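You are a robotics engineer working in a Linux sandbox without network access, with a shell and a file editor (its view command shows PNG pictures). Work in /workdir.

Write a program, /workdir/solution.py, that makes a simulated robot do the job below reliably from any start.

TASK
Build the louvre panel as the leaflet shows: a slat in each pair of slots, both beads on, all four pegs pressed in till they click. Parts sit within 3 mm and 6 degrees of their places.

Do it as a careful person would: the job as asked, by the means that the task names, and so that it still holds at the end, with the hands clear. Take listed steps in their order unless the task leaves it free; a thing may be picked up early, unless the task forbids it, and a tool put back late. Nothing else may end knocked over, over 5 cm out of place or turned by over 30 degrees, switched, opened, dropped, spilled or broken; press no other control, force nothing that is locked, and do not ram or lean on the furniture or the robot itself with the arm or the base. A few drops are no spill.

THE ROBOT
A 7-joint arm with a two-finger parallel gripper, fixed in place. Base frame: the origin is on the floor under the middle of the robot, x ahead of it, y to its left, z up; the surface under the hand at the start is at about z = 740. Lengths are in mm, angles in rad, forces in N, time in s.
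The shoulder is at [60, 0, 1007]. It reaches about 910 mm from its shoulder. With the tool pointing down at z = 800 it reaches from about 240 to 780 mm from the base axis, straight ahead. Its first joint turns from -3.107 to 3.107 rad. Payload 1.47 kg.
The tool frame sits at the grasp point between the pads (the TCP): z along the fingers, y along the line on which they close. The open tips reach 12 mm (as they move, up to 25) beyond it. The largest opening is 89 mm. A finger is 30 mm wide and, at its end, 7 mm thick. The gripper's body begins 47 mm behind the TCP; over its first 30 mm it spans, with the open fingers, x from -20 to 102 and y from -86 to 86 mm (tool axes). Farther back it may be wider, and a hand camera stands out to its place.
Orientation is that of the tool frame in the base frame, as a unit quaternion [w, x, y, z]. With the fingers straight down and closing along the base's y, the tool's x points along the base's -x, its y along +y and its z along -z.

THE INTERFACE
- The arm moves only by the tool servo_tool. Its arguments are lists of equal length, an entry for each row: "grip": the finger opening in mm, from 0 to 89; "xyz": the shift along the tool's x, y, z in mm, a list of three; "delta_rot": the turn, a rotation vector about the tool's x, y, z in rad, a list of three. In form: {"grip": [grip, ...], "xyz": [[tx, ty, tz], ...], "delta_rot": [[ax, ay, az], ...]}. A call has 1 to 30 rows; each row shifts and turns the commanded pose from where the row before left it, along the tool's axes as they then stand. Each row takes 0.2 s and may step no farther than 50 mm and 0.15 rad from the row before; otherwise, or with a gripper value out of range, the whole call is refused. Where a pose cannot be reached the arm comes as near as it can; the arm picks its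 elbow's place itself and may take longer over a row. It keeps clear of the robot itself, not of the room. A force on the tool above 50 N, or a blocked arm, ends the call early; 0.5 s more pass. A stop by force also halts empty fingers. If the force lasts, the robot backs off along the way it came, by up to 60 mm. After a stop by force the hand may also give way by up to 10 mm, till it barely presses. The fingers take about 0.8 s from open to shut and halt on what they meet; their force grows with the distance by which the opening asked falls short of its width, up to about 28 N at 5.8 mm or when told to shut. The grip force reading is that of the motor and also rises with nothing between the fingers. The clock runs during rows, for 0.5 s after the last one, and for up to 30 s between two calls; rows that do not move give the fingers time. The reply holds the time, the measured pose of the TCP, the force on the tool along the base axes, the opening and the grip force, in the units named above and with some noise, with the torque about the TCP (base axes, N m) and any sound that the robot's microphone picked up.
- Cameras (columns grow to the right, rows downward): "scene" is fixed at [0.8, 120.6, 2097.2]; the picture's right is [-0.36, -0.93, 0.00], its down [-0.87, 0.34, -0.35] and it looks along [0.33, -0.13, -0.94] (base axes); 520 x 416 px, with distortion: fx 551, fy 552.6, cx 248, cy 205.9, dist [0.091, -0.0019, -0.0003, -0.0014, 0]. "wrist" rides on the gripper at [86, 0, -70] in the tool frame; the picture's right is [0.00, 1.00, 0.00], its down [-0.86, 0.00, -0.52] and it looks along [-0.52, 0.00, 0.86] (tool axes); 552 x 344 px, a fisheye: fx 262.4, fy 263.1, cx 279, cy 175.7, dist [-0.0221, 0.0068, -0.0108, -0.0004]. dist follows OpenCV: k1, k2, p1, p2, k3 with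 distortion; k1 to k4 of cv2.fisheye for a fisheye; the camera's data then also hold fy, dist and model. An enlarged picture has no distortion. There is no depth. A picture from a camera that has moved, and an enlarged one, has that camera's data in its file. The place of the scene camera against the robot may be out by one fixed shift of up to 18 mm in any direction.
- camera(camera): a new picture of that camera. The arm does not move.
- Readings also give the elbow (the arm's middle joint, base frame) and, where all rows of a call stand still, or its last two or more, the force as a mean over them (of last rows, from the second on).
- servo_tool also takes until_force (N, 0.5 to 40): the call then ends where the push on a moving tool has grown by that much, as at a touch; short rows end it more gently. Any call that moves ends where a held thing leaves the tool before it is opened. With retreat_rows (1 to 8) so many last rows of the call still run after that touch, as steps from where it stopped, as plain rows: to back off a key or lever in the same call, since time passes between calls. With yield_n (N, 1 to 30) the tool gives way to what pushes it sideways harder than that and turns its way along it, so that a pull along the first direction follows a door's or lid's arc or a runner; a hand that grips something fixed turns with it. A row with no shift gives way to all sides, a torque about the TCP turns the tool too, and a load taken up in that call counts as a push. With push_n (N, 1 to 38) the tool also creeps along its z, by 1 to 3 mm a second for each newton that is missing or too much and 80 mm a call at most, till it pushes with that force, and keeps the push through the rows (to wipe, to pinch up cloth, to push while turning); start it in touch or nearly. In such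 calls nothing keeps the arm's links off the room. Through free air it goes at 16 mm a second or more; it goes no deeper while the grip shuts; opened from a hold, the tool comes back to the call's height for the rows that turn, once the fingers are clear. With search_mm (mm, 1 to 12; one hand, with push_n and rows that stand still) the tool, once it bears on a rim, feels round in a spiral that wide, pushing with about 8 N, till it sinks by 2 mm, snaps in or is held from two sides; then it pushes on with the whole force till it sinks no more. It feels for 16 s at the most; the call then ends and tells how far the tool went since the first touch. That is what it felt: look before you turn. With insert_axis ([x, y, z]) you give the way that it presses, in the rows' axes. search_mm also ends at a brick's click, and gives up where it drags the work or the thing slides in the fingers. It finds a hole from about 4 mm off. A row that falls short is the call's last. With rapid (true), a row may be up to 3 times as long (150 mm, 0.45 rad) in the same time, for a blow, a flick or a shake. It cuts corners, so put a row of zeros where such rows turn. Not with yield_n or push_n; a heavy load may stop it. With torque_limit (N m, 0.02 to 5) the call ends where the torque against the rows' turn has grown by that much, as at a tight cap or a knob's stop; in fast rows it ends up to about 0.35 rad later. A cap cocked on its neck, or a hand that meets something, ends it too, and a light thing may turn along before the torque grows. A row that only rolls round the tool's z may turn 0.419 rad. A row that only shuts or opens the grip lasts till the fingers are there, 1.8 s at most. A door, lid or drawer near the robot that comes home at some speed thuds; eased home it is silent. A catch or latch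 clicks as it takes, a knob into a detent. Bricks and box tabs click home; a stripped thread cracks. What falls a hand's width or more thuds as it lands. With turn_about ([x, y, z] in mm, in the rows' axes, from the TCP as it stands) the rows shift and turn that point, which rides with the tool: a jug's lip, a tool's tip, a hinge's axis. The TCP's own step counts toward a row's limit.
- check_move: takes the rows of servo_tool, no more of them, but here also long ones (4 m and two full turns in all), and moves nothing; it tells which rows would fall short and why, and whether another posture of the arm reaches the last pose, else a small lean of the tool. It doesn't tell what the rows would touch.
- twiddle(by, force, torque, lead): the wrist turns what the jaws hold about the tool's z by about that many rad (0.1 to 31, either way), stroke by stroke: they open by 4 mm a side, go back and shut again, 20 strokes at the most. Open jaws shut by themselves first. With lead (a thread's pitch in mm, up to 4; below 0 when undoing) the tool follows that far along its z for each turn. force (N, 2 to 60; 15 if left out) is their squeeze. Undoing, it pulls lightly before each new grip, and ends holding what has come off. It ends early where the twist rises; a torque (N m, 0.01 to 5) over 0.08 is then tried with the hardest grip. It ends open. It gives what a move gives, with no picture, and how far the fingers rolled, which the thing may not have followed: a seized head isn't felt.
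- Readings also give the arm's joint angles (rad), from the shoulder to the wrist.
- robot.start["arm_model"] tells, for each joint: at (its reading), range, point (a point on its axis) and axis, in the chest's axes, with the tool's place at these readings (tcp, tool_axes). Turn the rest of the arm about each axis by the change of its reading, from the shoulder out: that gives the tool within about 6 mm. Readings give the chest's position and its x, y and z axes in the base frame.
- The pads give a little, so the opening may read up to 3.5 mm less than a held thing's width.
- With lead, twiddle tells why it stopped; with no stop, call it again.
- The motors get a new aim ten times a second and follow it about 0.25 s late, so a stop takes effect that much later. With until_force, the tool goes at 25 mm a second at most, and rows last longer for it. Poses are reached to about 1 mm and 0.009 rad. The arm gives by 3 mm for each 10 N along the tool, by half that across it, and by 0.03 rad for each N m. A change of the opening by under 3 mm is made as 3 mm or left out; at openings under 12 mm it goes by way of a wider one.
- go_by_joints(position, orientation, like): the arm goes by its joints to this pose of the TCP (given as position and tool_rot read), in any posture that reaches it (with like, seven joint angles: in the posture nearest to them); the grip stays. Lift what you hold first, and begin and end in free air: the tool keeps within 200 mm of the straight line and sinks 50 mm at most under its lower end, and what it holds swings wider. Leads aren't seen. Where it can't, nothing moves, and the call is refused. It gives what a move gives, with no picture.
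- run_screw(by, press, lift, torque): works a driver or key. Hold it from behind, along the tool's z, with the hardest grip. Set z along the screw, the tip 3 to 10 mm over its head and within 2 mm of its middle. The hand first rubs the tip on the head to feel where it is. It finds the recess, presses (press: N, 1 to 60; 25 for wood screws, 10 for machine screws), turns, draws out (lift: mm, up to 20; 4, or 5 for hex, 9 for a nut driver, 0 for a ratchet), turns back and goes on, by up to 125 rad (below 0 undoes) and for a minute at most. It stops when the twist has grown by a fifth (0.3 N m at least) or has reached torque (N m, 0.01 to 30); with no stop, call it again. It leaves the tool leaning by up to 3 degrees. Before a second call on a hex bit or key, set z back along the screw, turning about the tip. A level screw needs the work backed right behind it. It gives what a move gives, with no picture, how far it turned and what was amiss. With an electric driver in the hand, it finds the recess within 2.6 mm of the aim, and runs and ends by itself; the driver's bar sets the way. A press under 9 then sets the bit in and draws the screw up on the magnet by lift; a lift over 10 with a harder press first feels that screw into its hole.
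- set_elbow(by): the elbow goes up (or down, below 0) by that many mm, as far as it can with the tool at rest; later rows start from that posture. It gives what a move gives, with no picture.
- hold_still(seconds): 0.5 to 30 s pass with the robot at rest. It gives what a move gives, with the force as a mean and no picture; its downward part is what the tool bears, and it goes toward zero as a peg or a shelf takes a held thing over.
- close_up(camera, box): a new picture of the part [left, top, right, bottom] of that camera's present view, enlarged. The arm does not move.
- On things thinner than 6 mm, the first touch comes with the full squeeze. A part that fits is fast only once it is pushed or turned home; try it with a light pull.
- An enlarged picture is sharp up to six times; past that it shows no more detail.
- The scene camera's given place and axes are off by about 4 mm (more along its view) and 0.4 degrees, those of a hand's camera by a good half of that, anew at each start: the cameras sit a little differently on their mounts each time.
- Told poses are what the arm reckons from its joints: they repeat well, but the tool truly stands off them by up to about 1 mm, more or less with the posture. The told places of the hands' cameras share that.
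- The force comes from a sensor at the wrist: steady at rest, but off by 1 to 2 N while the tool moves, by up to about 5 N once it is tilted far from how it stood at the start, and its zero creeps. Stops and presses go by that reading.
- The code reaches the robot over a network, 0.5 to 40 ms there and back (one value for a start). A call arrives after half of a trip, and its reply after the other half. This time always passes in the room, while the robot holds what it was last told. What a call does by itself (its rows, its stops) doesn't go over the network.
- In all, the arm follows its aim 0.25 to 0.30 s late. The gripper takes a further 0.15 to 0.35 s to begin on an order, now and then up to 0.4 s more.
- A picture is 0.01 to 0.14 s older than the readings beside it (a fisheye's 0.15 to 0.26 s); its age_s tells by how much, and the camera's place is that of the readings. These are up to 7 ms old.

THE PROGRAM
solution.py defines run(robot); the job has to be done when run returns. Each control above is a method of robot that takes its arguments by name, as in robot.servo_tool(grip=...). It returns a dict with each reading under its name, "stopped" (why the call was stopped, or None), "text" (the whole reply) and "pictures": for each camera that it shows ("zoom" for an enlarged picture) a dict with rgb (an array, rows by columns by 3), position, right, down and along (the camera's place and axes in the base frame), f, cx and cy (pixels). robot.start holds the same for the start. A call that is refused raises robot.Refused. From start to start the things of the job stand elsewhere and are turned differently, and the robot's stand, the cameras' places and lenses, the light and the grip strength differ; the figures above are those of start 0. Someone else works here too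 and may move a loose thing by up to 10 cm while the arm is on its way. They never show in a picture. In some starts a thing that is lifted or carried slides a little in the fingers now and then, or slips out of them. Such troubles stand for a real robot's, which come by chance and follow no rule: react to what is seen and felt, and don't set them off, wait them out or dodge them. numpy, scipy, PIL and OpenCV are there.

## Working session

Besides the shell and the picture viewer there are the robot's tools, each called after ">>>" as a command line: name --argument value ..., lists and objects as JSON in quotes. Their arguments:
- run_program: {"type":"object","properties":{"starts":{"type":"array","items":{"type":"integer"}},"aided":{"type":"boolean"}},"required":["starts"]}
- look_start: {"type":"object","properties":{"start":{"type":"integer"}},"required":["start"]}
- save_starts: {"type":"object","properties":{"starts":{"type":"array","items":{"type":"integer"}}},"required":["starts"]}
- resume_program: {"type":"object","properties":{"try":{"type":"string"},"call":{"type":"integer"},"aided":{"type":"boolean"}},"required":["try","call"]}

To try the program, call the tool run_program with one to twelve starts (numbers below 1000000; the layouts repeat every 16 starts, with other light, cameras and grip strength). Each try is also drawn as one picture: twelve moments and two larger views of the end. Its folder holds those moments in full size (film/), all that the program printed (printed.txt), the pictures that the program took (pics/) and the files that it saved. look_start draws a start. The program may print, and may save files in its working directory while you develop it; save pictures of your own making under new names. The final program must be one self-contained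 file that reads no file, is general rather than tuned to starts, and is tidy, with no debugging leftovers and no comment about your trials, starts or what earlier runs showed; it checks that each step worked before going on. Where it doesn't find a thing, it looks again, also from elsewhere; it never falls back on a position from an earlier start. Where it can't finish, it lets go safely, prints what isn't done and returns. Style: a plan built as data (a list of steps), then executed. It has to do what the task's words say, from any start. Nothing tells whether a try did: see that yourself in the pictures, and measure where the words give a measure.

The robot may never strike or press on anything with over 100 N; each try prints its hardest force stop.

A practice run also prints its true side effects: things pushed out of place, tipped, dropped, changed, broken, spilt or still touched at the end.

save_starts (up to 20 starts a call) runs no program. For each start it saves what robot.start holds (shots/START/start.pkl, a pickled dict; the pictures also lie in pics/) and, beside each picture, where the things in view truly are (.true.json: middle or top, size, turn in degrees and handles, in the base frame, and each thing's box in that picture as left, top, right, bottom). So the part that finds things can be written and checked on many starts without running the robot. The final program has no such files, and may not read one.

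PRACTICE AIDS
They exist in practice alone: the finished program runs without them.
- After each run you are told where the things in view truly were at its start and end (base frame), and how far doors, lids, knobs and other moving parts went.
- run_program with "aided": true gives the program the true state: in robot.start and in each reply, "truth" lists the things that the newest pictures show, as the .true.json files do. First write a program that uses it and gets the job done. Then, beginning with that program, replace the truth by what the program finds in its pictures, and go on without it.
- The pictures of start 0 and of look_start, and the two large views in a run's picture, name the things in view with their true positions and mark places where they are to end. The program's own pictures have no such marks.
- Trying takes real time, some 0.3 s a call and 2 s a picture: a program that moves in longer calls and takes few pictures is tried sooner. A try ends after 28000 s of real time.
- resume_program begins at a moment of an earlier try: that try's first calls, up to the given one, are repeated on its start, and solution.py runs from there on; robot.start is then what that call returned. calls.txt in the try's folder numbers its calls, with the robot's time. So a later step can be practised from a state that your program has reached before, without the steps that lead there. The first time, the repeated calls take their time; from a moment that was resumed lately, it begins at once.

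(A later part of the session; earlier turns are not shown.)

```bash
cd /workdir && cat src/40_vision.py src/50_bench.py
```

```text
# ------------------------------------------------------------------ vision

def ramp(values, zero, one):
    return np.clip((values - zero) / (one - zero), 0, 1)


class View:
    """One enlarged picture of the wrist camera, with its pose and its colour maps."""

    def __init__(self, picture, eye, opening):
        self.told = told_pose(picture)
        self.camera = self.told @ eye.correction
        self.tool = self.told @ inverse(eye.mount)
        self.f, self.centre = picture["f"], np.array([picture["cx"], picture["cy"]])
        self.rgb = (picture["rgb"] * eye.balance / 255).astype(np.float32)
        self.colours = self.sort_colours()
        self.open = self.beside_hand(opening)

    def sort_colours(self):
        soft = cv2.GaussianBlur(self.rgb, (0, 0), 0.8)
        hue, saturation, value = cv2.split(cv2.cvtColor(soft, cv2.COLOR_RGB2HSV))
        hue = (hue + 60) % 360 - 60
        warmth = (soft[..., 0] + 0.01) / (soft[..., 2] + 0.01)
        pale = ramp(warmth, 0.9, 1.0) * ramp(saturation, 0.36, 0.26) * ramp(value, 0.18, 0.28)
        return {
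            "wood": ramp(abs(hue - 37), 14, 10) * ramp(saturation, 0.28, 0.38) * ramp(value, 0.1, 0.16),
            "green": ramp(abs(hue - 155), 40, 28) * ramp(saturation, 0.14, 0.26) * ramp(value, 0.05, 0.1),
            "brown": ramp(abs(hue + 2), 30, 25) * ramp(saturation, 0.18, 0.36) * ramp(value, 0.03, 0.06),
            "pale": cv2.morphologyEx(pale, cv2.MORPH_OPEN, np.ones((3, 3))),
            "table": ramp(abs(hue - 220), 35, 22) * ramp(saturation, 0.05, 0.12)}

    def beside_hand(self, opening):
        """A map of the pixels that the hand does not cover."""
        fingers, body = hand_boxes(opening)
        mask = np.ones(self.rgb.shape[:2], np.float32)
        for ranges in fingers + body[:1]:
            grown = np.array(ranges) + [-0.4, 0.4]
            cv2.fillConvexPoly(mask, self.hull(moved(self.tool, corners(*grown))).astype(np.int32), 0)
        return mask

    def pixels(self, points, camera=None):
        local = moved(inverse(self.camera if camera is None else camera), points)
        return self.centre + self.f * local[..., :2] / np.maximum(local[..., 2:], 5)

    def hull(self, points):
        return cv2.convexHull(self.pixels(points).astype(np.float32))

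    def grain(self, points):
        """The size of a pixel at these points."""
        return np.maximum(moved(inverse(self.camera), points)[..., 2], 5) / self.f

    @staticmethod
    def read(image, pixels):
        flat = np.clip(pixels, -1e4, 1e4).astype(np.float32).reshape(-1, pixels.shape[-2], 2)
        values = cv2.remap(image, flat, None, cv2.INTER_LINEAR)
        return values.reshape(pixels.shape[:-1] + image.shape[2:])

    def colour_at(self, colour, points):
        """How much of a colour shows at these points; a half where they are out of sight."""
        return 0.5 + self.read((self.colours[colour] - 0.5) * self.open, self.pixels(points))

    def sees(self, points):
        return self.read(self.open, self.pixels(points)) > 0.99


def told_pose(picture):
    axes = np.column_stack([picture["right"], picture["down"], picture["along"]])
    return pose(picture["position"], Rotation.from_matrix(axes).as_matrix())


def footprint(part, rest, grain):
    """A filter that answers with one where a thing's colour fills its outline and ends there."""
    half = int((part.radius + 14) / grain)
    inside = np.zeros((2 * half + 1, 2 * half + 1), np.uint8)
    for solid in part.solids:
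        outline = cv2.convexHull((moved(rest, solid)[:, :2] / grain + half).astype(np.float32))
        cv2.fillConvexPoly(inside, np.round(outline * 16).astype(np.int32), 1, shift=4)
    away = cv2.distanceTransform(1 - inside, cv2.DIST_L2, 3) * grain
    around = (away > 3) & (away < 12)
    return (inside / inside.sum() - around / around.sum()).astype(np.float32)


def unexplained(view, colour, known):
    """A view's map of a colour, but only on the table and beside the known solids."""
    blue = cv2.erode((view.colours["table"] * view.open > 0.8).astype(np.uint8), np.ones((15, 15)))
    mask = np.zeros(blue.shape, np.float32)
    if blue.any():
        top = cv2.convexHull(cv2.findNonZero(blue))
        cv2.fillConvexPoly(mask, top, 1)
        cv2.polylines(mask, [top], True, 1, 11)
    for solid in known:
        cv2.fillConvexPoly(mask, np.clip(view.hull(solid), -2e4, 2e4).astype(np.int32), 0)
    return view.colours[colour] * mask


def spot(view, part, middle, reach, known=(), grain=2.0):
    """Rough poses where a view may show a part around a point of the table, with scores, the best first."""
    ticks = np.arange(-reach, reach, grain)
    grid = np.stack(np.meshgrid(ticks, ticks, 0.0), -1)[:, :, 0] + middle
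    colour = (unexplained(view, part.colour, known) - 0.5) * view.open
    found = []
    for rest in part.rests:
        heights = moved(rest, part.vertices)[:, 2]
        shown = view.read(colour, view.pixels(grid + Z * (0.7 * heights.max() + 0.3 * heights.min())))
        if shown.max() < 0.3:
            continue
        best, best_yaw = np.zeros(shown.shape, np.float32), np.zeros(shown.shape)
        for yaw in part.yaws:
            score = cv2.filter2D(shown, -1, footprint(part, turn(Z, yaw) @ rest, grain),
                                 borderType=cv2.BORDER_CONSTANT)
            best_yaw[score > best] = yaw
            best = np.maximum(best, score)
        for _ in range(10):
            peak = np.unravel_index(best.argmax(), best.shape)
            if best[peak] < 0.35:
                break
            where = pose(grid[peak]) @ turn(Z, best_yaw[peak]) @ rest
            found.append((float(best[peak]), where))
            outline = cv2.convexHull(((moved(where, part.vertices) - grid[0, 0])[:, :2] / grain).astype(np.int32))
            cv2.fillConvexPoly(best, outline, 0)
            cv2.polylines(best, [outline], True, 0, int(20 / grain))
    return sorted(found, key=lambda entry: -entry[0])


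def outline_of(view, part, where):
    """Points of a part on its outline in a view, and the outward normals there."""
    hulls = [view.hull(moved(where, solid)) for solid in part.solids]
    points, normals = [], []
    for index, solid in enumerate(part.solids):
        pixels = view.pixels(moved(where, solid))
        order = cv2.convexHull(pixels.astype(np.float32), returnPoints=False)[:, 0]
        ring = solid[np.r_[order, order[0]]]
        sides = np.diff(pixels[np.r_[order, order[0]]], axis=0)
        lengths = np.linalg.norm(sides, axis=1) * view.grain(moved(where, ring[:-1]))
        along = np.r_[0, np.cumsum(np.minimum(lengths, 12 + lengths / 6))]
        marks = np.arange(0.3, along[-1], 0.6)
        here = np.column_stack([np.interp(marks, along, ring[:, k]) for k in range(3)])
        outward = unit(sides[np.searchsorted(along, marks) - 1] @ [[0, -1], [1, 0]])
        others = hulls[:index] + hulls[index + 1:]
        bare = [all(cv2.pointPolygonTest(hull, pixel.tolist(), True) < -3 for hull in others)
                for pixel in view.pixels(moved(where, here))]
        points.append(here[bare])
        normals.append(outward[bare])
    return np.vstack(points), np.vstack(normals)


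def find_edges(view, part, where, reach):
    """Looks across a part's outline for the places where its colour ends.

    Gives the outline's points, normals and edge pixels, and which of them are in sight and were found.
    """
    points, normals = outline_of(view, part, where)
    pixels, grain = view.pixels(moved(where, points)), view.grain(moved(where, points))
    span = np.clip(reach / grain, 2.5, 60)[:, None]
    offsets = np.arange(-span.max() - 5, span.max() + 5, 0.25)
    across = pixels[:, None] + offsets[:, None] * normals[:, None]
    in_sight = gaussian_filter1d(view.read(view.open, across), 4, axis=1) > 0.98
    fall = -25 * gaussian_filter1d(view.read(view.colours[part.colour], across), 10, axis=1, order=1)
    contrast = np.linalg.norm(gaussian_filter1d(view.read(view.rgb, across), 4, axis=1, order=1), axis=2)
    nearness = np.clip(1.5 - np.abs(offsets) / span, 0, 1) * (np.abs(offsets) <= span)
    rough = (fall * nearness * in_sight).argmax(1)
    exact = (contrast * (np.abs(offsets - offsets[rough][:, None]) <= 2)).argmax(1)
    rows = np.arange(len(points))
    found = (fall[rows, rough] > 0.3) & in_sight[rows, exact] & (nearness[rows, rough] > 0)
    return points, normals, across[rows, exact], view.sees(moved(where, points)) | found, found


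def fit(views, part, guess, axes, slack, reaches=(8, 4, 2, 1)):
    """Fits a part's outline to views. It may shift and turn along the given axes by about the slack.

    Gives the pose, the share of the outline in sight that agrees with it, and the share in sight.
    """
    pivot = pose(guess[:3, 3], axes)
    slack, step = np.array(slack, float), np.zeros(6)

    def placed(step):
        return pivot @ nudge(step * slack) @ inverse(pivot) @ guess

    def misses(step, edges):
        where, parts = placed(step), []
        for view, (points, normals, targets, _, found) in zip(views, edges):
            here = moved(where, points[found])
            parts.append(((view.pixels(here) - targets[found]) * normals[found]).sum(1) * view.grain(here))
        return np.concatenate(parts)

    for reach in reaches:
        edges = [find_edges(view, part, placed(step), reach) for view in views]
        scale = reach / 4

        def cost(step):
            miss = misses(step, edges) / scale
            return np.r_[np.sign(miss) * np.sqrt(np.log1p(miss ** 2)), step]

        step = least_squares(cost, step, max_nfev=12).x
    grain = np.mean([view.grain(guess[:3, 3]) for view in views])
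    agreeing = (np.abs(misses(step, edges)) < 0.45 + 0.7 * grain).sum()
    in_sight = np.concatenate([edge[3] for edge in edges])
    return placed(step), agreeing / max(in_sight.sum(), 20), in_sight.mean()


def find_hole(view, part, where, along, across):
    """The middle of a part's peg hole within so far of a pose, in the plane of that pose, or None."""
    light = view.rgb[..., 1] - view.rgb[..., 0] if part is BEAD else view.rgb.max(2)
    ticks = [np.arange(-reach - 7, reach + 7.1, 0.25) for reach in (along, across)]
    grid = np.stack(np.meshgrid(*ticks, 0.0), -1)[:, :, 0]
    pixels = view.pixels(moved(where, grid))
    patch, in_sight = np.maximum(view.read(light, pixels), 0), view.read(view.open, pixels)
    xs, ys = np.mgrid[-26:27, -26:27] / 4
    disc, ring = np.hypot(xs, ys) < 3.8, np.abs(np.hypot(xs, ys) - 5.6) < 0.95

    def mean_over(image, mask):
        return cv2.filter2D(image, -1, (mask / mask.sum()).astype(np.float32))

    around = np.min([mean_over(patch, ring & (a * xs >= 0) & (b * ys >= 0)) for a in (-1, 1) for b in (-1, 1)], 0)
    darkness = (around - mean_over(patch, disc)) / (around + 0.02)
    darkness *= (mean_over(in_sight, ring) > 0.99) & (np.abs(grid[..., :2]) <= (along, across)).all(2)
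    if darkness.max() < 0.22:
        return None
    middle = grid[np.unravel_index(darkness.argmax(), darkness.shape)]
    spokes, radii = turned([(0, 1)]), np.arange(2, 6.5, 0.05)
    terms = spokes + Z
    for _ in range(2):
        rays = view.read(light, view.pixels(moved(where, middle + spokes[:, None] * radii[:, None])))
        rim = radii[gaussian_filter1d(rays, 5, axis=1, order=1).argmax(1)]
        circle = least_squares(lambda c: terms @ c - rim, [0, 0, 4], loss="cauchy", f_scale=0.15)
        middle = middle + circle.x * [1, 1, 0]
    if not 3.5 < circle.x[2] < 4.9 or np.median(np.abs(circle.fun)) > 0.25:
        return None
    return moved(where, middle)


def find_leaflet(views, frame):
    """The pose of the middle of the leaflet's lower edge, y pointing behind it; or None."""
    lean = turn(X, -LEAFLET_LEAN)
    along, up = np.linspace(-200, 200, 11), (30, 80, 130, 180)
    inside = moved(lean, np.vstack([corners(along, (0,), (6, 16)), corners((-203, 203), (0,), up)]))
    outside = np.vstack([corners(along, (-6, -16), (0,)), moved(lean, corners((-222, 222), (0,), up))])
    best, best_score = frame @ shift(z=-REBATE_HEIGHT), 0
    for reach, pitch, yaws in ((560, 14, np.arange(0, 360, 5)), (14, 2, np.arange(-5, 6))):
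        ticks, start = np.arange(-reach, reach + 1, pitch), best
        offsets = corners(ticks, ticks, (0,))[:, None]
        for yaw in yaws:
            where = start @ turn(Z, yaw * DEG)
            score = sum(view.colour_at("pale", moved(where, inside) + offsets).mean(1)
                        - view.colour_at("table", moved(where, inside) + offsets).mean(1)
                        + view.colour_at("table", moved(where, outside) + offsets).mean(1) * 2 - 1
                        for view in views) / 2
            if score.max() > best_score:
                best, best_score = pose(offsets[score.argmax(), 0]) @ where, score.max()
    return best if best_score > 0.5 else None


# ----------------------------------------------- what is known of the table

class Eye:
    """The wrist camera: how it sits on the hand, and its colour cast."""

    WIDE = (79, 76, 479, 276)
    MEDIUM = (129, 86, 429, 246)

    def __init__(self, robot, arm):
        self.robot, self.arm = robot, arm
        self.lens = robot.camera(camera="wrist")["pictures"]["wrist"]
        self.mount = inverse(arm.at) @ told_pose(self.lens)
        self.correction, self.balance, self.count = np.eye(4), np.ones(3), 1

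    def picture(self, box):
        self.arm.rest()
        picture = self.robot.close_up(camera="wrist", box=[int(edge) for edge in box])["pictures"]["zoom"]
        self.count += 1
        mount = inverse(self.arm.at) @ told_pose(picture)
        self.mount = self.mount @ nudge(step_between(self.mount, mount) / self.count)
        return picture

    def view(self, box):
        return View(self.picture(box), self, self.arm.width)

    def view_of(self, points):
        """A view that is enlarged to hold these points, as far as the camera sees them."""
        local = moved(inverse(self.arm.at @ self.mount @ self.correction), points)
        off_axis = np.arccos(unit(local)[:, 2:])
        pixels = unit(local[:, :2]) * off_axis * self.lens["f"] + [self.lens["cx"], self.lens["cy"]]
        low = np.clip(pixels.min(0) - 20, [90, 0], [400, 270])
        high = np.clip(pixels.max(0) + 20, low + 60, [470, 340])
        return self.view([*low, *high])

    def tool_for(self, target, yaw, pitch, distance):
        """The tool's pose for looking at a point; the pitch is that of the view from straight down."""
        camera = pose(target) @ turn(Z, yaw) @ turn(Y, -pitch) @ pose_yz(Z * distance, -X, -Z)
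        return camera @ inverse(self.mount)


class Thing:
    """A part at a pose. The grade tells how well it was seen."""

    def __init__(self, part, where, grade=1.0):
        self.part, self.where, self.grade = part, where, grade
        self.place = moved(where, part.vertices).mean(0)
        self.sure = grade > 0.5

    def solids(self, margin=0.0):
        return [moved(self.where, corners(*(ranges + [-margin, margin]))) for ranges in self.part.ranges]

    def core(self):
        """Points along the thing's middle line."""
        low, high = self.part.vertices.min(0), self.part.vertices.max(0)
        along = np.eye(3)[(high - low).argmax()]
        return moved(self.where, np.linspace((low + 3) * along, (high - 3) * along, 15))

    def overlaps(self, other):
        return min(box.distance(other.core()).min() for box in self.part.boxes(self.where)) < 0


def measure(view, part, guess, axes, slack, reaches=(8, 4, 2, 1)):
    """A part as a view shows it near a guess. A bead's holes tell how far along it lies."""
    where, agreeing, in_sight = fit([view], part, guess, axes, slack, reaches)
    if part is BEAD:
        holes = [(find_hole(view, BEAD, way @ pose(place), 25, 2), way, place)
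                 for way in (where, where @ turn(Z, np.pi)) for place in BEAD_HOLES]
        holes = [entry for entry in holes if entry[0] is not None]
        if not holes:
            return Thing(part, where, 0.3 * agreeing)
        hole, way, place = min(holes, key=lambda entry: np.linalg.norm(entry[0] - view.camera[:3, 3]))
        where = way @ shift(x=moved(inverse(way), hole)[0] - place[0])
    return Thing(part, where, agreeing * min(1, in_sight / 0.25))


class Bench:
    """The table with all that is known to be on it."""

    def __init__(self):
        self.table_z = TABLE_Z
        self.frame = self.leaflet = None
        self.loose, self.fixed, self.built = [], [], {}
        self.grid = corners(range(0, 900, 15), range(-750, 751, 15), (0,))
        self.is_table = np.zeros(len(self.grid), bool)

    def on_table(self, point):
        return np.array([point[0], point[1], self.table_z])

    def panel(self):
        return [Thing(thing.part, self.frame @ thing.where) for thing in self.built.values()]

    def open_holes(self):
        """The holes without a peg: the part that is uppermost there, and the mouth in the frame's axes."""
        return {index: (BEAD, place + Z * BEAD_HEIGHT) if ("bead", int(place[1] < 0)) in self.built else (FRAME, place)
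                for index, place in enumerate(FRAME_HOLES) if ("peg", index) not in self.built}

    def follow_frame(self, view):
        """The frame has play between its cleats: finds it anew by its open holes, and gives those."""
        mouths = self.open_holes()
        holes = {index: find_hole(view, part, self.frame @ pose(place), 6, 6)
                 for index, (part, place) in mouths.items()}
        holes = {index: hole for index, hole in holes.items() if hole is not None}
        slack = np.array([2, 2, 0, 0, 0, 0.015])

        def misses(step):
            where = self.frame @ nudge(step * slack)
            return np.concatenate([view.pixels(moved(where, mouths[index][1])) - view.pixels(hole)
                                   for index, hole in holes.items()] + [0.4 * step])

        self.frame = self.frame @ nudge(least_squares(misses, np.zeros(6), loss="soft_l1").x * slack)
        return holes

    def clutter(self):
        """The layer over the table in which a loose thing may lie unseen."""
        return Box(shift(z=self.table_z), (-2000, 2000), (-2000, 2000), (0, 41))

    def obstacles(self, without=None):
        boxes = [Box(shift(z=self.table_z), (-2000, 2000), (-2000, 2000), (-500, 0))]
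        if self.frame is not None:
            boxes += frame_boxes(self.frame)
        if self.leaflet is not None:
            boxes.append(Box(self.leaflet @ turn(X, -LEAFLET_LEAN), (-225, 225), (-8, 170), (0, 305)))
        for thing in self.loose + self.fixed + self.panel():
            if thing.sure and thing is not without:
                boxes += thing.part.boxes(thing.where)
        return boxes

    def hides(self, thing, camera):
        """Whether other things stand between a camera and much of a thing."""
        rays = np.linspace(thing.core(), np.tile(camera[:3, 3], (15, 1)), 60)
        hidden = np.any([box.distance(rays).min(0) < 2 for box in self.obstacles(thing)[1:]], 0)
        return hidden.mean() > 0.5

    def bare_spots(self, room, without):
        """Points of the table with so much room around them."""
        points = self.grid + Z * self.table_z
        bare = self.is_table & (np.min([box.distance(points) for box in self.obstacles(without)[1:]], 0) > 5)
        return points[cKDTree(points[~bare]).query(points)[0] > room]

    def lookalikes(self, part):
        """Known solids that show in a part's colour."""
        solids = [solid for thing in self.panel() if thing.part is part for solid in thing.solids(2)]
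        if self.leaflet is not None:
            sheet = moved(turn(X, -LEAFLET_LEAN), corners((-222, 222), (-6,), (-6, 310)))
            solids.append(moved(self.leaflet, np.vstack([sheet, corners((-222, 222), (205,), (0,))])))
        if part is BLOCK:
            solids += Thing(FRAME, self.frame).solids(4)
        if part is PEG:
            solids += [solid for thing in self.fixed for solid in thing.solids(1)]
        return solids

    def take_stock(self, view, middle, reach):
        """Brings the list of loose things up to date around a point; gives those that the view shows."""
        self.loose = [thing for thing in self.loose
                      if view.colour_at("table", thing.core()).mean() < 0.65]
        self.is_table |= view.colour_at("table", self.grid + Z * self.table_z) > 0.9
        seen = []
        for part in (BLOCK, SLAT, BEAD, PEG):
            things = [measure(view, part, where, np.eye(3), (10, 10, 0, 0, 0, 0.3))
                      for _, where in spot(view, part, self.on_table(middle), reach, self.lookalikes(part))]
            for thing in sorted(things, key=lambda thing: -thing.grade):
                thing.sure = thing.grade > 0.62 and view.sees(thing.core()).mean() > 0.7
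                if not any(other.part is part and other.overlaps(thing) for other in seen):
                    seen.append(thing)
                    self.enter(thing)
        return seen

    def enter(self, thing):
        same = [old for old in self.loose if old.part is thing.part and old.overlaps(thing)]
        if thing.sure or not any(old.sure for old in same):
            self.loose = [old for old in self.loose if old not in same] + [thing]
        if thing.sure and thing.part is SLAT and abs(thing.where[2, 2]) > 0.9:
            self.fixed = [old for old in self.fixed if old.part is not COMB or apart(old.where, thing.where)[0] > 16]
            self.fixed.append(Thing(COMB, thing.where))

    def forget(self, thing):
        self.loose = [other for other in self.loose if other is not thing]
```

```bash
cd /workdir && cat src/60_worker.py
```

```text
# ------------------------------------------------------ moving and handling

def pinch(point, closing, tilt, width, on_pad=(0.0, 0.0)):
    """The tool's pose for a pinch from above, tilted about the closing line to raise the camera.

    The point comes to lie on the pads at on_pad: so far along the tool's x and so far behind the tips.
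    """
    upright = pose_yz(point, level(closing), -Z)
    return upright @ turn(Y, tilt) @ shift(-on_pad[0], 0, on_pad[1] - tip_reach(width))


def raised(where, height):
    return shift(z=height) @ where


class Grasp:
    """A way to take a thing: the tool's pose, the width between the pads and the opening before."""

    def __init__(self, tool, width, opening):
        self.tool, self.width, self.opening = tool, width, opening


class Worker:
    """Looks, travels, takes things and lays them down."""

    def __init__(self, robot):
        self.arm = Arm(robot)
        self.eye = Eye(robot, self.arm)
        self.bench = Bench()
        self.solve = self.arm.kinematics.solve
        self.held = None  # a Thing in the tool's axes
        self.held_width = 0.0
        self.taken_at = None  # the tool's pose at the grasp
        self.last_seen = None  # the part in work, as last known

    # Keeping clear.

    def gap(self, tools, opening, obstacles, load=None):
        """The least distance of the hand and its load from the obstacles, over several poses."""
        skin = hand_skin(round(opening))
        if load:
            skin = np.vstack([skin, moved(load.where, load.part.skin)])
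        least = np.inf
        for tool in tools:
            points = moved(tool, skin)
            for box in obstacles:
                near = points[points[:, 2] < box.top + 40]
                if len(near) and box.distance(tool[:3, 3]) < 350:
                    least = min(least, box.distance(near).min())
        return least

    def arm_is_clear(self, joints, obstacles):
        _, points, _ = self.arm.kinematics.forward(joints)
        links = np.vstack([np.linspace(points[3], points[5], 6), points[6]])
        return min(box.distance(links).min() for box in obstacles) > 85

    def can_reach(self, *tools):
        postures = (self.solve(tool) for tool in tools)
        obstacles = self.bench.obstacles()
        return all(joints is not None and self.arm_is_clear(joints, obstacles) for joints in postures)

    def swing_is_clear(self, first, last):
        obstacles = self.bench.obstacles() + [self.bench.clutter()]
        way = np.linspace(first, last, 3 + int(np.abs(last - first).max() / 0.12))
        tools = [self.arm.kinematics.forward(joints)[0] for joints in way]
        return (self.gap(tools, self.arm.width, obstacles, self.held) > 10
                and all(self.arm_is_clear(joints, obstacles[:-1]) for joints in way))

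    def over(self, tool, height):
        """A pose that much higher, drawn toward the robot where the arm is too short."""
        inward = level(self.arm.kinematics.shoulder - tool[:3, 3])
        for pull in (0, 0.2, 0.5):
            higher = pose(height * (Z + pull * inward)) @ tool
            joints = self.solve(higher)
            if joints is not None:
                return higher, joints
        return None, None

    def travel(self, goal):
        """Goes to a pose in free air: up as far as needed, across by the joints, and down."""
        arm = self.arm
        for rise, fall in sorted(itertools.product((0, 20, 45, 90, 160, 260), repeat=2), key=sum):
            start, first = self.over(arm.aim, rise) if rise else (arm.aim, arm.joints)
            end, last = self.over(goal, fall)
            if first is None or last is None or not self.swing_is_clear(first, last):
                continue
            if rise:
                self.go(start)
            if not arm.swing(end, last):
                self.check_load()
                self.go(end)
            if fall:
                self.go(goal)
            return
        raise Trouble("no clear way to the next pose")

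    def go(self, goal, step=15.0):
        """A straight move through free air."""
        went = self.arm.line(goal, step)
        self.check_load()
        if not went or apart(self.arm.at, goal)[0] > 4:
            self.arm.aim = self.arm.at
            raise Trouble("a move fell short")

    def check_load(self):
        if self.held:
            self.last_seen = Thing(self.held.part, self.arm.at @ self.held.where)
            if self.arm.width < self.held_width - 3:
                self.held = None
                raise Trouble(f"the {self.last_seen.part.name} left the fingers")

    # Looking.

    def look_at(self, target, distance, angles):
        """Brings the camera over a point, at the first (yaw, pitch) that the arm can take."""
        if self.arm.opening != WIDE_OPEN and not self.held:
            self.arm.grip(WIDE_OPEN)
        for yaw, pitch in angles:
            tool = self.eye.tool_for(target, yaw, pitch * DEG, distance)
            if self.can_reach(tool) and self.gap([tool], WIDE_OPEN, self.bench.obstacles()) > 15:
                self.travel(tool)
                return True
        return False

    def bearing(self, point):
        return heading(point - self.arm.kinematics.shoulder)

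    def look_over(self, point, yaw=0.0):
        """Takes stock around a point from close above."""
        yaws = self.bearing(point) + yaw + np.array([0, 50, -50, 100, -100]) * DEG
        if not self.look_at(point, 290, [(yaw, pitch) for pitch in (-5, -20, 12, 28) for yaw in yaws]):
            return []
        return self.bench.take_stock(self.eye.view(Eye.MEDIUM), point, 230)

    def look_at_panel(self, yaw=0.0):
        """A view of the panel from above, and its open holes."""
        frame = self.bench.frame
        yaw += heading(frame[:3, 1] * np.sign(frame[:3, 1] @ frame[:3, 3]))
        target = moved(pose(frame[:3, 3]) @ turn(Z, yaw), -62 * X)
        if not self.look_at(target, 265, [(yaw, pitch) for pitch in (-18, -30, -5, 8)]):
            raise Trouble("no place to see the panel from")
        view = self.eye.view(Eye.MEDIUM)
        return view, self.bench.follow_frame(view)

    def overview(self, bearing, reach):
        """A wide picture from high up, and the point of the table at its middle."""
        target = self.bench.on_table(moved(pose(self.arm.kinematics.shoulder) @ turn(Z, bearing), X * reach))
        if not self.look_at(target, 470, [(bearing, pitch) for pitch in (0, 12, -12, 25)]):
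            raise Trouble("no place to look from")
        return self.eye.picture(Eye.WIDE), target

    def sightings(self, part):
        """Yields loose things of a kind, each just seen from close by; looks around when they run out."""
        bench = self.bench
        middle = self.bearing(bench.frame[:3, 3])
        for yaw, reach in ((0, None), (45, 520), (-45, 640)):
            for side in (-75, -35, 0, 35, 75) if reach else ():
                picture, target = self.overview(middle + side * DEG, reach)
                bench.take_stock(View(picture, self.eye, self.arm.width), target, 480)
            visited = []
            for _ in range(6):
                clues = [thing for thing in bench.loose if thing.part is part
                         and all(np.linalg.norm(thing.place - place) > (15 if thing.sure else 60) for place in visited)]
                if not clues:
                    break
                clue = max(clues, key=lambda thing: thing.grade)
                visited.append(clue.place)
                seen = self.look_over(clue.place, yaw * DEG)
                bench.forget(clue)
                near = [thing for thing in seen if thing.part is part and thing.sure]
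                yield from sorted(near, key=lambda thing: np.linalg.norm(thing.place - clue.place))

    # Handling.

    def choose(self, thing, grasps, least=0.7):
        """The first grasp that is in reach and has room, or else the roomiest."""
        table, *others = self.bench.obstacles(without=thing)
        tight = []
        for grasp in grasps:
            way = [raised(grasp.tool, height) for height in (0, 12, 25, HOVER)]
            room = self.gap(way, grasp.opening, others)
            if room > least and self.gap(way[:1], grasp.width, [table]) > 0.3 and self.can_reach(way[0], way[-1]):
                if room > 3:
                    return grasp
                tight.append((room, grasp))
        return max(tight, key=lambda pair: pair[0])[1] if tight else None

    def find_again(self, thing, within):
        """A thing as a close look shows it, if the camera can see it from here."""
        view = self.eye.view_of(moved(thing.where, thing.part.skin))
        if self.bench.hides(thing, view.camera):
            return thing
        now = measure(view, thing.part, thing.where, np.eye(3), (2, 2, 0, 0, 0, 0.04), (4, 2, 1))
        distance, angle = apart(now.where, thing.where)
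        if not now.sure or distance > within or angle > 0.2:
            raise Trouble(f"the {thing.part.name} is no longer where it was")
        return now

    def take(self, thing, grasp):
        """Goes over a thing, sees that it is still there, grips it and lifts it."""
        arm, part = self.arm, thing.part
        hold = inverse(grasp.tool) @ thing.where
        arm.grip(grasp.opening + 20)
        self.travel(raised(grasp.tool, HOVER))
        self.bench.forget(thing)
        self.last_seen = thing
        thing = self.find_again(thing, 4)
        tool = thing.where @ inverse(hold)
        arm.opening = grasp.opening
        self.go(raised(tool, HOVER - 5), step=1)
        if not arm.line(tool, step=4, touch=5) and apart(arm.at, tool)[0] > 2.5:
            raise Trouble(f"the fingers met something over the {part.name}")
        self.find_again(thing, 3)
        arm.grip(0)
        if not -4 < arm.width - grasp.width < 2:
            arm.grip(grasp.opening)
            raise Trouble(f"the fingers missed the {part.name}")
        stray = nudge(step_between(arm.at, tool) * [1, 0, 1, 0, 1, 0])
        self.held, self.held_width, self.taken_at = Thing(part, stray @ hold), arm.width, tool
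        self.go(raised(arm.aim, HOVER), step=6)

    def check_hold(self):
        """Measures how the held part sits between the pads. Of a peg, only a slide along its length shows."""
        part, hold = self.held.part, self.held.where
        view = self.eye.view_of(moved(self.arm.at @ hold, part.skin))
        view.colours["pale"] = np.minimum(view.colours["pale"] + view.colours["wood"], 1)  # tinted by the frame
        self.check_load()
        guess = view.tool @ hold
        if part is PEG:
            axes, slack = pose_yz(0, view.tool[:3, 1], guess[:3, 2]), (0, 0.3, 4, 0, 0, 0)
        else:
            axes, slack = view.tool, (5, 0.3, 3, 0.003, 0.1, 0.003)
        now = measure(view, part, guess, axes[:3, :3], slack, (8, 4, 1.5, 0.8))
        if now.sure and apart(now.where, guess)[1] < 1:
            self.held = Thing(part, inverse(view.tool) @ now.where)
        elif part is not PEG:
            raise Trouble(f"the {part.name} cannot be made out in the fingers")

    def tool_at(self, where):
        """The tool's pose that puts the held part at a pose."""
        return where @ inverse(self.held.where)

    def bring(self, where):
        """Carries the held part to a pose in free air and sees how it sits in the fingers by then."""
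        self.travel(self.tool_at(where))
        self.check_hold()

    def withdraw(self):
        """Backs the fingers up and away along their pads, gently at first."""
        across = self.arm.aim[:3, 1]
        away = unit(Z - across * across[2])
        self.go(pose(away * 6) @ self.arm.aim, step=2)
        self.go(pose(away * (HOVER - 6)) @ self.arm.aim, step=8)

    def let_go(self, room):
        self.check_load()
        self.held = None
        self.arm.grip(self.held_width + room)
        self.withdraw()

    def lay(self, tool):
        """Lays the held part down, with the tool at this pose."""
        self.travel(raised(tool, HOVER))
        self.arm.line(tool, step=2.5, touch=4)
        self.let_go(10)
        self.bench.enter(Thing(self.last_seen.part, self.last_seen.where, 2.0))

    def recover(self):
        """After a trouble: puts back what is held, frees the hand, and finds the part again that was in work."""
        arm, bench = self.arm, self.bench
        if self.gap([arm.at], arm.width, [bench.clutter()], self.held) < 20:
            self.withdraw()
        if self.held:
            self.lay(self.taken_at)
        elif self.last_seen:
            self.look_over(self.last_seen.place)
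        self.last_seen = None

    def free_place(self, thing, hold, grasps_of):
        """The tool's pose for laying a thing that is so held on bare table, where these grasps then work."""
        part, shoulder = thing.part, self.arm.kinematics.shoulder
        spots = self.bench.bare_spots(part.radius + 25, thing)
        spots = spots[np.abs(np.linalg.norm((spots - shoulder)[:, :2], axis=1) - 470) < 140]
        for _ in range(8):
            if not len(spots):
                break
            spot = spots[np.linalg.norm(spots - thing.place, axis=1).argmin()]
            spots = spots[np.linalg.norm(spots - spot, axis=1) > 70]
            for yaw in sorted(range(-180, 180, 30), key=abs):
                where = pose(spot + Z * (thing.where[2, 3] - spot[2])) @ turn(Z, yaw * DEG) @ pose(axes=thing.where[:3, :3])
                tool = where @ inverse(hold)
                if self.choose(thing, [Grasp(raised(tool, 1), 50, 50)], 6) and self.choose(thing, grasps_of(where), 6):
                    return tool
        return None

    def fetch(self, part, grasps_of, other_grasps_of):
        """Takes up a loose part by one of these grasps. Where none works, it is first laid elsewhere."""
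        for _ in range(3):
            for thing in self.sightings(part):
                grasp = self.choose(thing, grasps_of(thing.where))
                if grasp:
                    return self.take(thing, grasp)
                grasp = self.choose(thing, other_grasps_of(thing.where))
                place = self.free_place(thing, inverse(grasp.tool) @ thing.where, grasps_of) if grasp else None
                if place is not None:
                    self.take(thing, grasp)
                    self.lay(place)
                    break
            else:
                break
        raise Trouble(f"no {part.name} is to be had")
```

```bash
cd /workdir && cat src/70_steps.py; cat dev/debug.py dev/ed.py
```

```text
# ------------------------------------------------------- finding the frame

def colours_at(views, points):
    return np.vstack([view.read(view.rgb, view.pixels(points))[view.sees(points)] for view in views])


def find_frame(worker):
    """Looks over the table till the frame shows; gives its rough pose and the pictures.

    The table, which is the bluest thing in sight, also tells the camera's colour cast.
    """
    eye, shots = worker.eye, []
    for reach, bearings in ((500, (45, 0, -45)), (600, (-85, -20, 20, 85))):
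        shots += [worker.overview(bearing * DEG, reach) for bearing in bearings]
        colours = colours_at([View(picture, eye, WIDE_OPEN) for picture, _ in shots],
                             corners(range(280, 620, 8), range(-350, 350, 8), (TABLE_Z,))) + 0.01
        tints = colours / colours[:, 1:2]
        blueness = tints[:, 2] - tints[:, 0]
        eye.balance = eye.balance * TABLE_TINT / np.median(tints[blueness > np.median(blueness)], 0)
        found = [entry for picture, target in shots
                 for entry in spot(View(picture, eye, WIDE_OPEN), FRAME, target, 480) if entry[0] > 0.65]
        if found:
            return max(found, key=lambda entry: entry[0])[1], shots
    raise Trouble("the frame is not to be seen")


def calibrate(worker, frame):
    """Sees the frame's holes from several sides, and so finds the frame and the camera's true seat."""
    eye, sights, views = worker.eye, [], []
    outward = heading(frame[:3, 1] * np.sign(frame[:3, 1] @ frame[:3, 3]))
    for yaw, pitch in ((-85, -22), (0, -5), (0, -38), (85, -22), (40, -10), (-40, -10)):
        if len(views) >= 4 and len(sights) >= 12:
            break
        yaw = outward + yaw * DEG
        target = moved(pose(frame[:3, 3]) @ turn(Z, yaw), -25 * X)
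        if worker.look_at(target, 270, [(yaw, pitch + change) for change in (0, 12, -12)]):
            views.append(eye.view(Eye.MEDIUM))
            holes = [(place, find_hole(views[-1], FRAME, frame @ pose(place), 13, 13)) for place in FRAME_HOLES]
            sights += [(views[-1], place, views[-1].pixels(hole)) for place, hole in holes if hole is not None]
    if len(sights) < 8:
        raise Trouble("the frame's holes are not to be seen")

    def unpacked(x):
        return nudge(x[:6] * np.repeat([2.5, 0.004], 3)), frame @ nudge(np.r_[x[6:9], 0, 0, x[9] / 100])

    def misses(x):
        correction, where = unpacked(x)
        return np.concatenate([
            (view.pixels(moved(where, place), view.told @ correction) - pixel) * view.grain(moved(where, place))
            for view, place, pixel in sights] + [0.1 * x[:6]])

    result = least_squares(misses, np.zeros(10), loss="soft_l1", f_scale=0.3)
    if np.median(np.abs(result.fun)) > 0.4:
        raise Trouble("the views of the frame do not agree")
    eye.correction, frame = unpacked(result.x)
    return frame, views


def survey(worker):
    """Finds the frame, the way that its slots lean, the leaflet and the loose parts."""
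    eye, bench = worker.eye, worker.bench
    worker.go(raised(worker.arm.aim, max(1.0, TABLE_Z + 350 - worker.arm.aim[2, 3])), step=30)
    rough, shots = find_frame(worker)
    bench.leaflet = find_leaflet([View(picture, eye, WIDE_OPEN) for picture, _ in shots], rough)
    frame, views = calibrate(worker, rough)
    shadows = corners(SLOT_MOUTHS - 3.5, (-67, -65, 65, 67), (0,))
    bench.frame = min((frame, frame @ turn(Z, np.pi)),
                      key=lambda where: np.median(colours_at(views, moved(where, shadows))))
    bench.fixed = [Thing(CLEATS, frame)]
    bench.table_z = frame[2, 3] - REBATE_HEIGHT
    for picture, target in shots:
        bench.take_stock(View(picture, eye, WIDE_OPEN), target, 480)


# -------------------------------------------------------------------- slats

def slat_grasps(where):
    """Pinches on the faces of a standing slat, at its upper edge."""
    if abs(where[2, 2]) < 0.9:
        return
    outward = np.sign(np.cross(Z, where[:3, 1]) @ where[:3, 3])
    for side, tilt, along in itertools.product((outward, -outward), (0, 10, 20), (0, 20, -20)):
        depth = 11 + 8 * np.sin(tilt * DEG)
        yield Grasp(pinch(moved(where, X * along) + Z * 17.5, side * where[:3, 1], tilt * DEG, 7, (0, depth)), 7, 18)


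def slat_place(slot):
    return shift(x=SLOT_MOUTHS[slot]) @ turn(Y, SLOT_LEAN) @ shift(z=-SLAT_SEAT) @ turn(Z, 90 * DEG)


def fit_slat(worker, slot):
    arm, bench = worker.arm, worker.bench

    def seat_for(hold):
        seats = sorted((slat_place(slot) @ turn(Z, yaw) for yaw in (0, np.pi)),
                       key=lambda seat: -(bench.frame @ seat @ inverse(hold))[:3, 0] @ level(bench.frame[:3, 3]))
        return next((seat for seat in seats
                     if worker.can_reach(*[bench.frame @ seat @ shift(z=z) @ inverse(hold) for z in (0, 70)])), None)

    def grasps_of(where):
        return (grasp for grasp in slat_grasps(where) if seat_for(inverse(grasp.tool) @ where) is not None)

    worker.fetch(SLAT, grasps_of, lambda where: [])
    seat = seat_for(worker.held.where)
    for along, across in ((0, 0), (0, 0), (1.5, 0), (-1.5, 0), (0, 1), (0, -1)):
        worker.bring(bench.frame @ seat @ shift(-20 * np.sign(worker.held.where[0, 0]), 0, 70))
        bench.follow_frame(worker.eye.view(Eye.WIDE))
        line = bench.frame @ seat @ shift(along, across)
        worker.go(worker.tool_at(line @ shift(z=52)), step=6)
        if arm.line(worker.tool_at(line @ shift(z=27)), step=1.5, touch=7):
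            break
        worker.go(worker.tool_at(line @ shift(z=55)), step=5)
    else:
        raise Trouble("the slat does not enter its slots")
    short = next((z for z in np.arange(-1.5, 27) if worker.gap(
        [worker.tool_at(line @ shift(z=z))], 13, frame_boxes(bench.frame)) > 0.8), 27)
    arm.line(worker.tool_at(line @ shift(z=short)), step=2.5, touch=10)
    print('slat in', short, (inverse(line) @ arm.at @ worker.held.where)[2, 3])
    worker.let_go(6.5)


def slat_is_in(worker, slot):
    """Sees the slat in its slots and, unless the fingers took it all the way, pushes it home."""
    arm, bench, place = worker.arm, worker.bench, slat_place(slot)
    view, _ = worker.look_at_panel()
    seat = bench.frame @ place
    print('slat pale', view.colour_at("pale", moved(seat, corners(range(-50, 51, 10), (0,), (8, 15)))).mean())
    if view.colour_at("pale", moved(seat, corners(range(-50, 51, 10), (0,), (8, 15)))).mean() < 0.6:
        return False
    if not worker.last_seen or moved(inverse(seat), worker.last_seen.place)[2] > 1.5:
        crest = moved(bench.frame, X * (SLOT_MOUTHS[slot] - 3))
        tool = worker.poke(crest, bench.frame[:3, 1], seat[:3, 2] * 45)
        arm.line(pose(seat[:3, 2] * -2.5) @ tool, step=3, touch=8)
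        proud = arm.at[2, 3] - tool[2, 3]
        print('slat pushed', proud, arm.force)
        worker.withdraw()
        if proud > 1:
            return False
    bench.built["slat", slot] = Thing(SLAT, place)
    return True


# -------------------------------------------------------------------- beads

def bead_grasps(where):
    """Pinches across a bead; the camera is to see one of its holes."""
    for tilt, along, side in itertools.product((0, 15, 30), (25, 45, 10, 65, -10, -40), (1, -1)):
        upright = pinch(where[:3, 3], side * where[:3, 1], 0, 26)
        point = where[:3, 3] + upright[:3, 0] * along + Z * (15.5 * np.sin(tilt * DEG) - 1)
        yield Grasp(pinch(point, side * where[:3, 1], tilt * DEG, 26), 26, 36)


def bead_place(side):
    return turn(Z, np.pi * side) @ BEAD_PLACE


def fit_bead(worker, side):
    """Sets a bead down short of the rim, rubs it to and fro till both ends drop in, and draws it to the rim."""
    arm = worker.arm
    seat = worker.bench.frame @ bead_place(side)

    def grasps_of(where):
        return (grasp for grasp in bead_grasps(where)
                if worker.can_reach(*[raised(seat, height) @ inverse(where) @ grasp.tool for height in (0, 60)]))

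    worker.fetch(BEAD, grasps_of, bead_grasps)
    worker.bring(seat @ shift(0, -2, 30))
    worker.go(worker.tool_at(seat @ shift(0, -2, 14)), step=4)
    for along, outward in ((0, -2), (3, -2), (-3, -2), (0, -2), (0, 3)):
        arm.line(worker.tool_at(seat @ shift(along, outward, -1)), step=1, touch=12)
        worker.check_load()
    print('bead rub', (inverse(seat) @ arm.at @ worker.held.where)[:3, 3], seat[:3, :3].T @ arm.force)
    if worker.last_seen.place[2] - seat[2, 3] > 1.2:
        raise Trouble("the bead does not drop into its rebate")
    worker.let_go(10)


def bead_is_on(worker, side):
    bench = worker.bench
    bench.built["bead", side] = Thing(BEAD, bead_place(side))
    for yaw in (0, 35, -35):
        _, holes = worker.look_at_panel(yaw * DEG)
        if len(holes) == len(FRAME_HOLES):
            found = moved(inverse(bench.frame), list(holes.values()))
            if np.abs(found - FRAME_HOLES)[:, :2].max() < 1.3:
                return True
    del bench.built["bead", side]
    return False


# --------------------------------------------------------------------- pegs

def peg_pinches(where, point, closing, width, ways):
    """Pinches at a point of a lying peg, as deep as the table allows.

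    Each way is a tilt, a roll about the peg, and the place of the point across the pads.
    """
    table_z, opening = where[2, 3] - PEG.rests[0][2, 3], width + 9
    tips = corners((-15.5, 15.5), (-opening / 2 - 7, opening / 2 + 7), (tip_reach(width),))
    for tilt, roll, aside in ways:
        tool = where @ turn(Z, roll * DEG) @ inverse(where) @ pinch(point, closing, tilt * DEG, width, (aside, 0))
        depth = (moved(tool, tips)[:, 2].min() - table_z - 0.8) / -tool[2, 2]
        if depth > 2:
            yield Grasp(tool @ shift(z=depth), width, opening)


def peg_grasps(where):
    """Pinches on a lying peg's head from behind, so that its shank stands out past the tips."""
    return peg_pinches(where, where[:3, 3], np.cross(where[:3, 2], Z), 15, [(tilt, 0, -11) for tilt in (50, 45, 40)])


def peg_shifting_grasps(where):
    """Any pinch, across the head, end to end or across the shank, that serves to lay a peg elsewhere."""
    across = np.cross(where[:3, 2], Z)
    for place, closing, width, rolls in ((0, across, 15, (0, 15, -15)), (13, where[:3, 2], 39, (0,)),
                                         (24, across, 7, (0,))):
        for roll, tilt, side in itertools.product(rolls, (0, 20, -20, 35, 50, -35), (1, -1)):
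            asides = (0,) if width == 7 else (-10 * np.sign(tilt),) if tilt else (0, 11, -11)
            yield from peg_pinches(where, moved(where, Z * place), side * closing, width,
                                   [(tilt, roll, aside) for aside in asides])


def peg_place(index):
    return pose(FRAME_HOLES[index] + Z * (BEAD_HEIGHT + PEG_HEAD / 2)) @ turn(X, np.pi)


def best_peg_entry(worker, home):
    """The tool's pose for the held peg at home, and by how much the fingers have to stay short of it."""
    obstacles, options = worker.bench.obstacles(), []
    for yaw in range(0, 360, 20):
        tool = worker.tool_at(home @ turn(Z, yaw * DEG))
        if worker.can_reach(raised(tool, 10), raised(tool, 70)):
            short = next((z for z in range(9, 20, 2) if worker.gap([raised(tool, z)], 25, obstacles) > 1.2), None)
            if short and worker.gap([raised(tool, 45), raised(tool, 70)], 25, obstacles) > 12:
                joints = worker.solve(raised(tool, 10))
                options.append((abs(joints[6]) + abs(joints[4]) + 3 * abs(joints[3] - 2) + short / 2, tool, short))
    if not options:
        raise Trouble("the peg's hole is out of reach")
    return min(options, key=lambda option: option[0])[1:]


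def set_peg(worker, index):
    """Stands a peg in its hole, pecking for the hole where the first try meets the bead."""
    arm = worker.arm
    looks = (worker.look_at_panel(yaw * DEG)[1] for yaw in (0, 35, -35))
    hole = next((holes[index] for holes in looks if index in holes), None)
    if hole is None:
        raise Trouble("the peg's hole is not to be seen")
    home = pose(hole + Z * PEG_HEAD / 2) @ turn(X, np.pi)
    worker.fetch(PEG, peg_grasps, peg_shifting_grasps)
    tool, short = best_peg_entry(worker, home)
    worker.bring(raised(tool, 45) @ worker.held.where)
    ahead, aside = level(tool[:3, 0]), tool[:3, 1]
    for x, y in ((0, 0), (1.8, 0), (-1.8, 0), (3.6, 0), (-3.6, 0), (0, 1.5), (0, -1.5), (5.4, 0), (-5.4, 0)):
        line = pose(x * ahead + y * aside) @ tool
        worker.go(raised(line, 36), step=2)
        arm.line(raised(line, short), step=1.2, touch=11)
        worker.check_load()
        print('peg in', short, worker.last_seen.where[2, 3] - home[2, 3], arm.at[:2, 3] - line[:2, 3], arm.force)
        if worker.last_seen.where[2, 3] - home[2, 3] < 21:
            return worker.let_go(10)
        worker.go(raised(line, 40), step=3)
    raise Trouble("the peg does not enter its hole")


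def peg_is_home(worker, index):
    """Sees the peg stand in its hole, and presses it down till it clicks."""
    arm, bench, place = worker.arm, worker.bench, peg_place(index)
    bench.built["peg", index] = Thing(PEG, raised(place, 18))
    view, _ = worker.look_at_panel()
    top = moved(bench.frame @ place, -Z * PEG_HEAD / 2)
    print('peg brown', view.colour_at("brown", top + corners((0,), (0,), range(-4, 9, 2))))
    if view.colour_at("brown", top + corners((0,), (0,), range(-4, 9, 2))).mean() > 0.4:
        tool = worker.poke(top, np.cross(top - arm.kinematics.shoulder, Z), Z * 36)
        idle, clicks = arm.force, arm.clicks
        arm.line(raised(tool, -2), step=2, touch=3)
        print('peg top', arm.at[2, 3] - tool[2, 3])
        while arm.clicks == clicks and arm.force[2] - idle[2] < 38 and arm.aim[2, 3] > tool[2, 3] - 12:
            ease = np.clip(0.12 * (arm.force - idle) + 0.4 * (top - arm.at[:3, 3]), -1, 1) * [1, 1, 0]
            if not arm.line(pose(ease - 2.2 * Z) @ arm.aim, step=1.2):
                break
        print('press', arm.at[:3, 3] - tool[:3, 3], arm.force - idle, arm.clicks)
        worker.withdraw()
        if arm.clicks > clicks:
            bench.built["peg", index] = Thing(PEG, place)
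            return True
    del bench.built["peg", index]
    return False


# --------------------------------------------------------------------- plan

Step = collections.namedtuple("Step", "name do check arguments")

PLAN = ([Step("find the frame", survey, lambda worker: worker.bench.frame is not None, ())]
        + [Step(f"fit slat {slot + 1}", fit_slat, slat_is_in, (slot,)) for slot in range(7)]
        + [Step(f"fit bead {side + 1}", fit_bead, bead_is_on, (side,)) for side in range(2)]
        + [Step(f"fit peg {hole + 1}", set_peg, peg_is_home, (hole,)) for hole in range(4)])


def attempt(worker, action, *arguments):
    """Runs an action; after a trouble, frees the hand and gives None."""
    try:
        return action(worker, *arguments)
    except (Trouble, worker.arm.robot.Refused) as trouble:
        print(f"TROUBLE {trouble}")
    for _ in range(2):
        try:
            return worker.recover()
        except (Trouble, worker.arm.robot.Refused) as trouble:
            print(f"TROUBLE in recovery {trouble}")


def run(robot):
    worker = Worker(robot)
    for step in PLAN:
        for _ in range(4):
            print('==', step.name)
            attempt(worker, step.do, *step.arguments)
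            if attempt(worker, step.check, *step.arguments):
                break
            print('TROUBLE check failed')
        else:
            return
    worker.look_at_panel()
    print('== all done')

# ---- dev only
import pickle, traceback, time, os
np.set_printoptions(precision=2, suppress=True, linewidth=200)
_LOG=open('log.txt','w'); _VIEWS=[]; _N=[0]; _TRUTH=[None]
def print(*a):
    _LOG.write(f'[{_N[0]}] '+' '.join(' '.join(str(x).split()) for x in a)+'\n'); _LOG.flush()
class _Spy:
    def __init__(s,robot): s._r=robot; s.start=robot.start; s.Refused=robot.Refused
    def __getattr__(s,name):
        def call(**kw):
            try: r=getattr(s._r,name)(**kw)
            except s.Refused as e: print('  REFUSED',name,e); raise
            _N[0]+=1
            extra={k:v for k,v in r.items() if k not in('text','time_s','position','tool_rot','wrist_force','moment','width','gripper_force','joint angles','elbow',"joints allow a turn about the tool's z of",'chest position','chest axes','truth','pictures','stopped')}
            if name=='close_up': _TRUTH[0]=r.get('truth'); r['pictures']['zoom']['call']=_N[0]; r['pictures']['zoom']['truth']=r.get('truth')
            elif name not in('hold_still','camera') or set(extra)-{'mean force','stops so far'}: print('  .',name[:5],'t',r.get('time_s'),r.get('position'),'F',r.get('wrist_force'),'w',r.get('width'),'touch' if 'until_force' in kw else '',(r['stopped'] or '').replace('the force on the tool changed by as much as was asked','TOUCHED').split('; the commanded')[0][:200],{k:v for k,v in extra.items() if not k.startswith(('stopped in','mean force','stops so far'))} or '')
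            return r
        return call
_vinit=View.__init__
def _vi(s,picture,eye,opening):
    _vinit(s,picture,eye,opening); s.call=picture.get('call'); s.rec=dict(picture=dict(picture,rgb=cv2.imencode('.jpg',picture['rgb'],[cv2.IMWRITE_JPEG_QUALITY,97,cv2.IMWRITE_JPEG_SAMPLING_FACTOR,cv2.IMWRITE_JPEG_SAMPLING_FACTOR_444])[1]),mount=eye.mount,correction=eye.correction,balance=eye.balance,opening=opening,fits=[]); _VIEWS.append(s.rec)
View.__init__=_vi
_measure=measure
def measure(view,part,guess,axes,slack,*a):
    t=_measure(view,part,guess,axes,slack,*a); who=traceback.extract_stack()[-2].name
    view.rec['fits'].append((who,part.name,guess,axes,slack,a,t.where,t.grade))
    if who not in('<listcomp>','take_stock','<genexpr>'):
        d=axes.T@(t.where[:3,3]-guess[:3,3]); rv=axes.T@Rotation.from_matrix(t.where[:3,:3]@guess[:3,:3].T).as_rotvec()/DEG
        tr=[x for x in (view.rec['picture'].get('truth') or []) if x['name'].endswith(part.name)]
        mid=moved(t.where,Z*13*(part is PEG)); e=''
        if tr: x=min(tr,key=lambda x:np.linalg.norm(mid-x['centre'])); e='true-fit %s tilt %s'%((axes.T@(x['centre']-mid)).round(1),x['tilt'])
        print(' measure',who,part.name,'grade %.2f'%t.grade,d,rv,e)
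    return t
_stock=Bench.take_stock
def _ts(s,view,*a):
    t0=time.time(); seen=_stock(s,view,*a)
    print(' stock',view.call,'%.1fs'%(time.time()-t0),[f'{t.part.name}{"" if t.sure else "?"} {t.place.round().astype(int)} {t.grade:.2f}' for t in seen]); return seen
Bench.take_stock=_ts
_ff=Bench.follow_frame
def _ff2(s,view,*a):
    old=s.frame; r=_ff(s,view,*a); d=step_between(old,s.frame)
    print(' follow',d[:2],'%.2f'%(d[5]/DEG),[(i,(moved(inverse(s.frame),h)-FRAME_HOLES[i])[:2].round(1).tolist()) for i,h in r.items()]); return r
Bench.follow_frame=_ff2
_W=[]; _winit=Worker.__init__
def _wi(s,robot): _winit(s,robot); _W.append(s)
Worker.__init__=_wi
_run=run
def run(robot):
    try: _run(_Spy(robot))
    except Exception: _LOG.write(traceback.format_exc())
    finally:
        b=_W[0].bench; print('frame',b.frame is not None and (b.frame[:3,3],heading(b.frame[:,0])/DEG),'cpu',time.process_time())
        pickle.dump(dict(views=_VIEWS,frame=b.frame,leaflet=b.leaflet),open('views.pkl','wb')); _LOG.close()
def sub(f,a,b):
    s=open(f).read(); assert a in s,(f,a); open(f,'w').write(s.replace(a,b))
def cut(f,a,b,new):
    s=open(f).read(); i=s.index(a); j=s.index(b,i+1) if b else len(s); open(f,'w').write(s[:i]+new+s[j:])
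G,P,A,V,B,W,S='src/10_geometry.py src/20_parts.py src/30_arm.py src/40_vision.py src/50_bench.py src/60_worker.py src/70_steps.py'.split()
```

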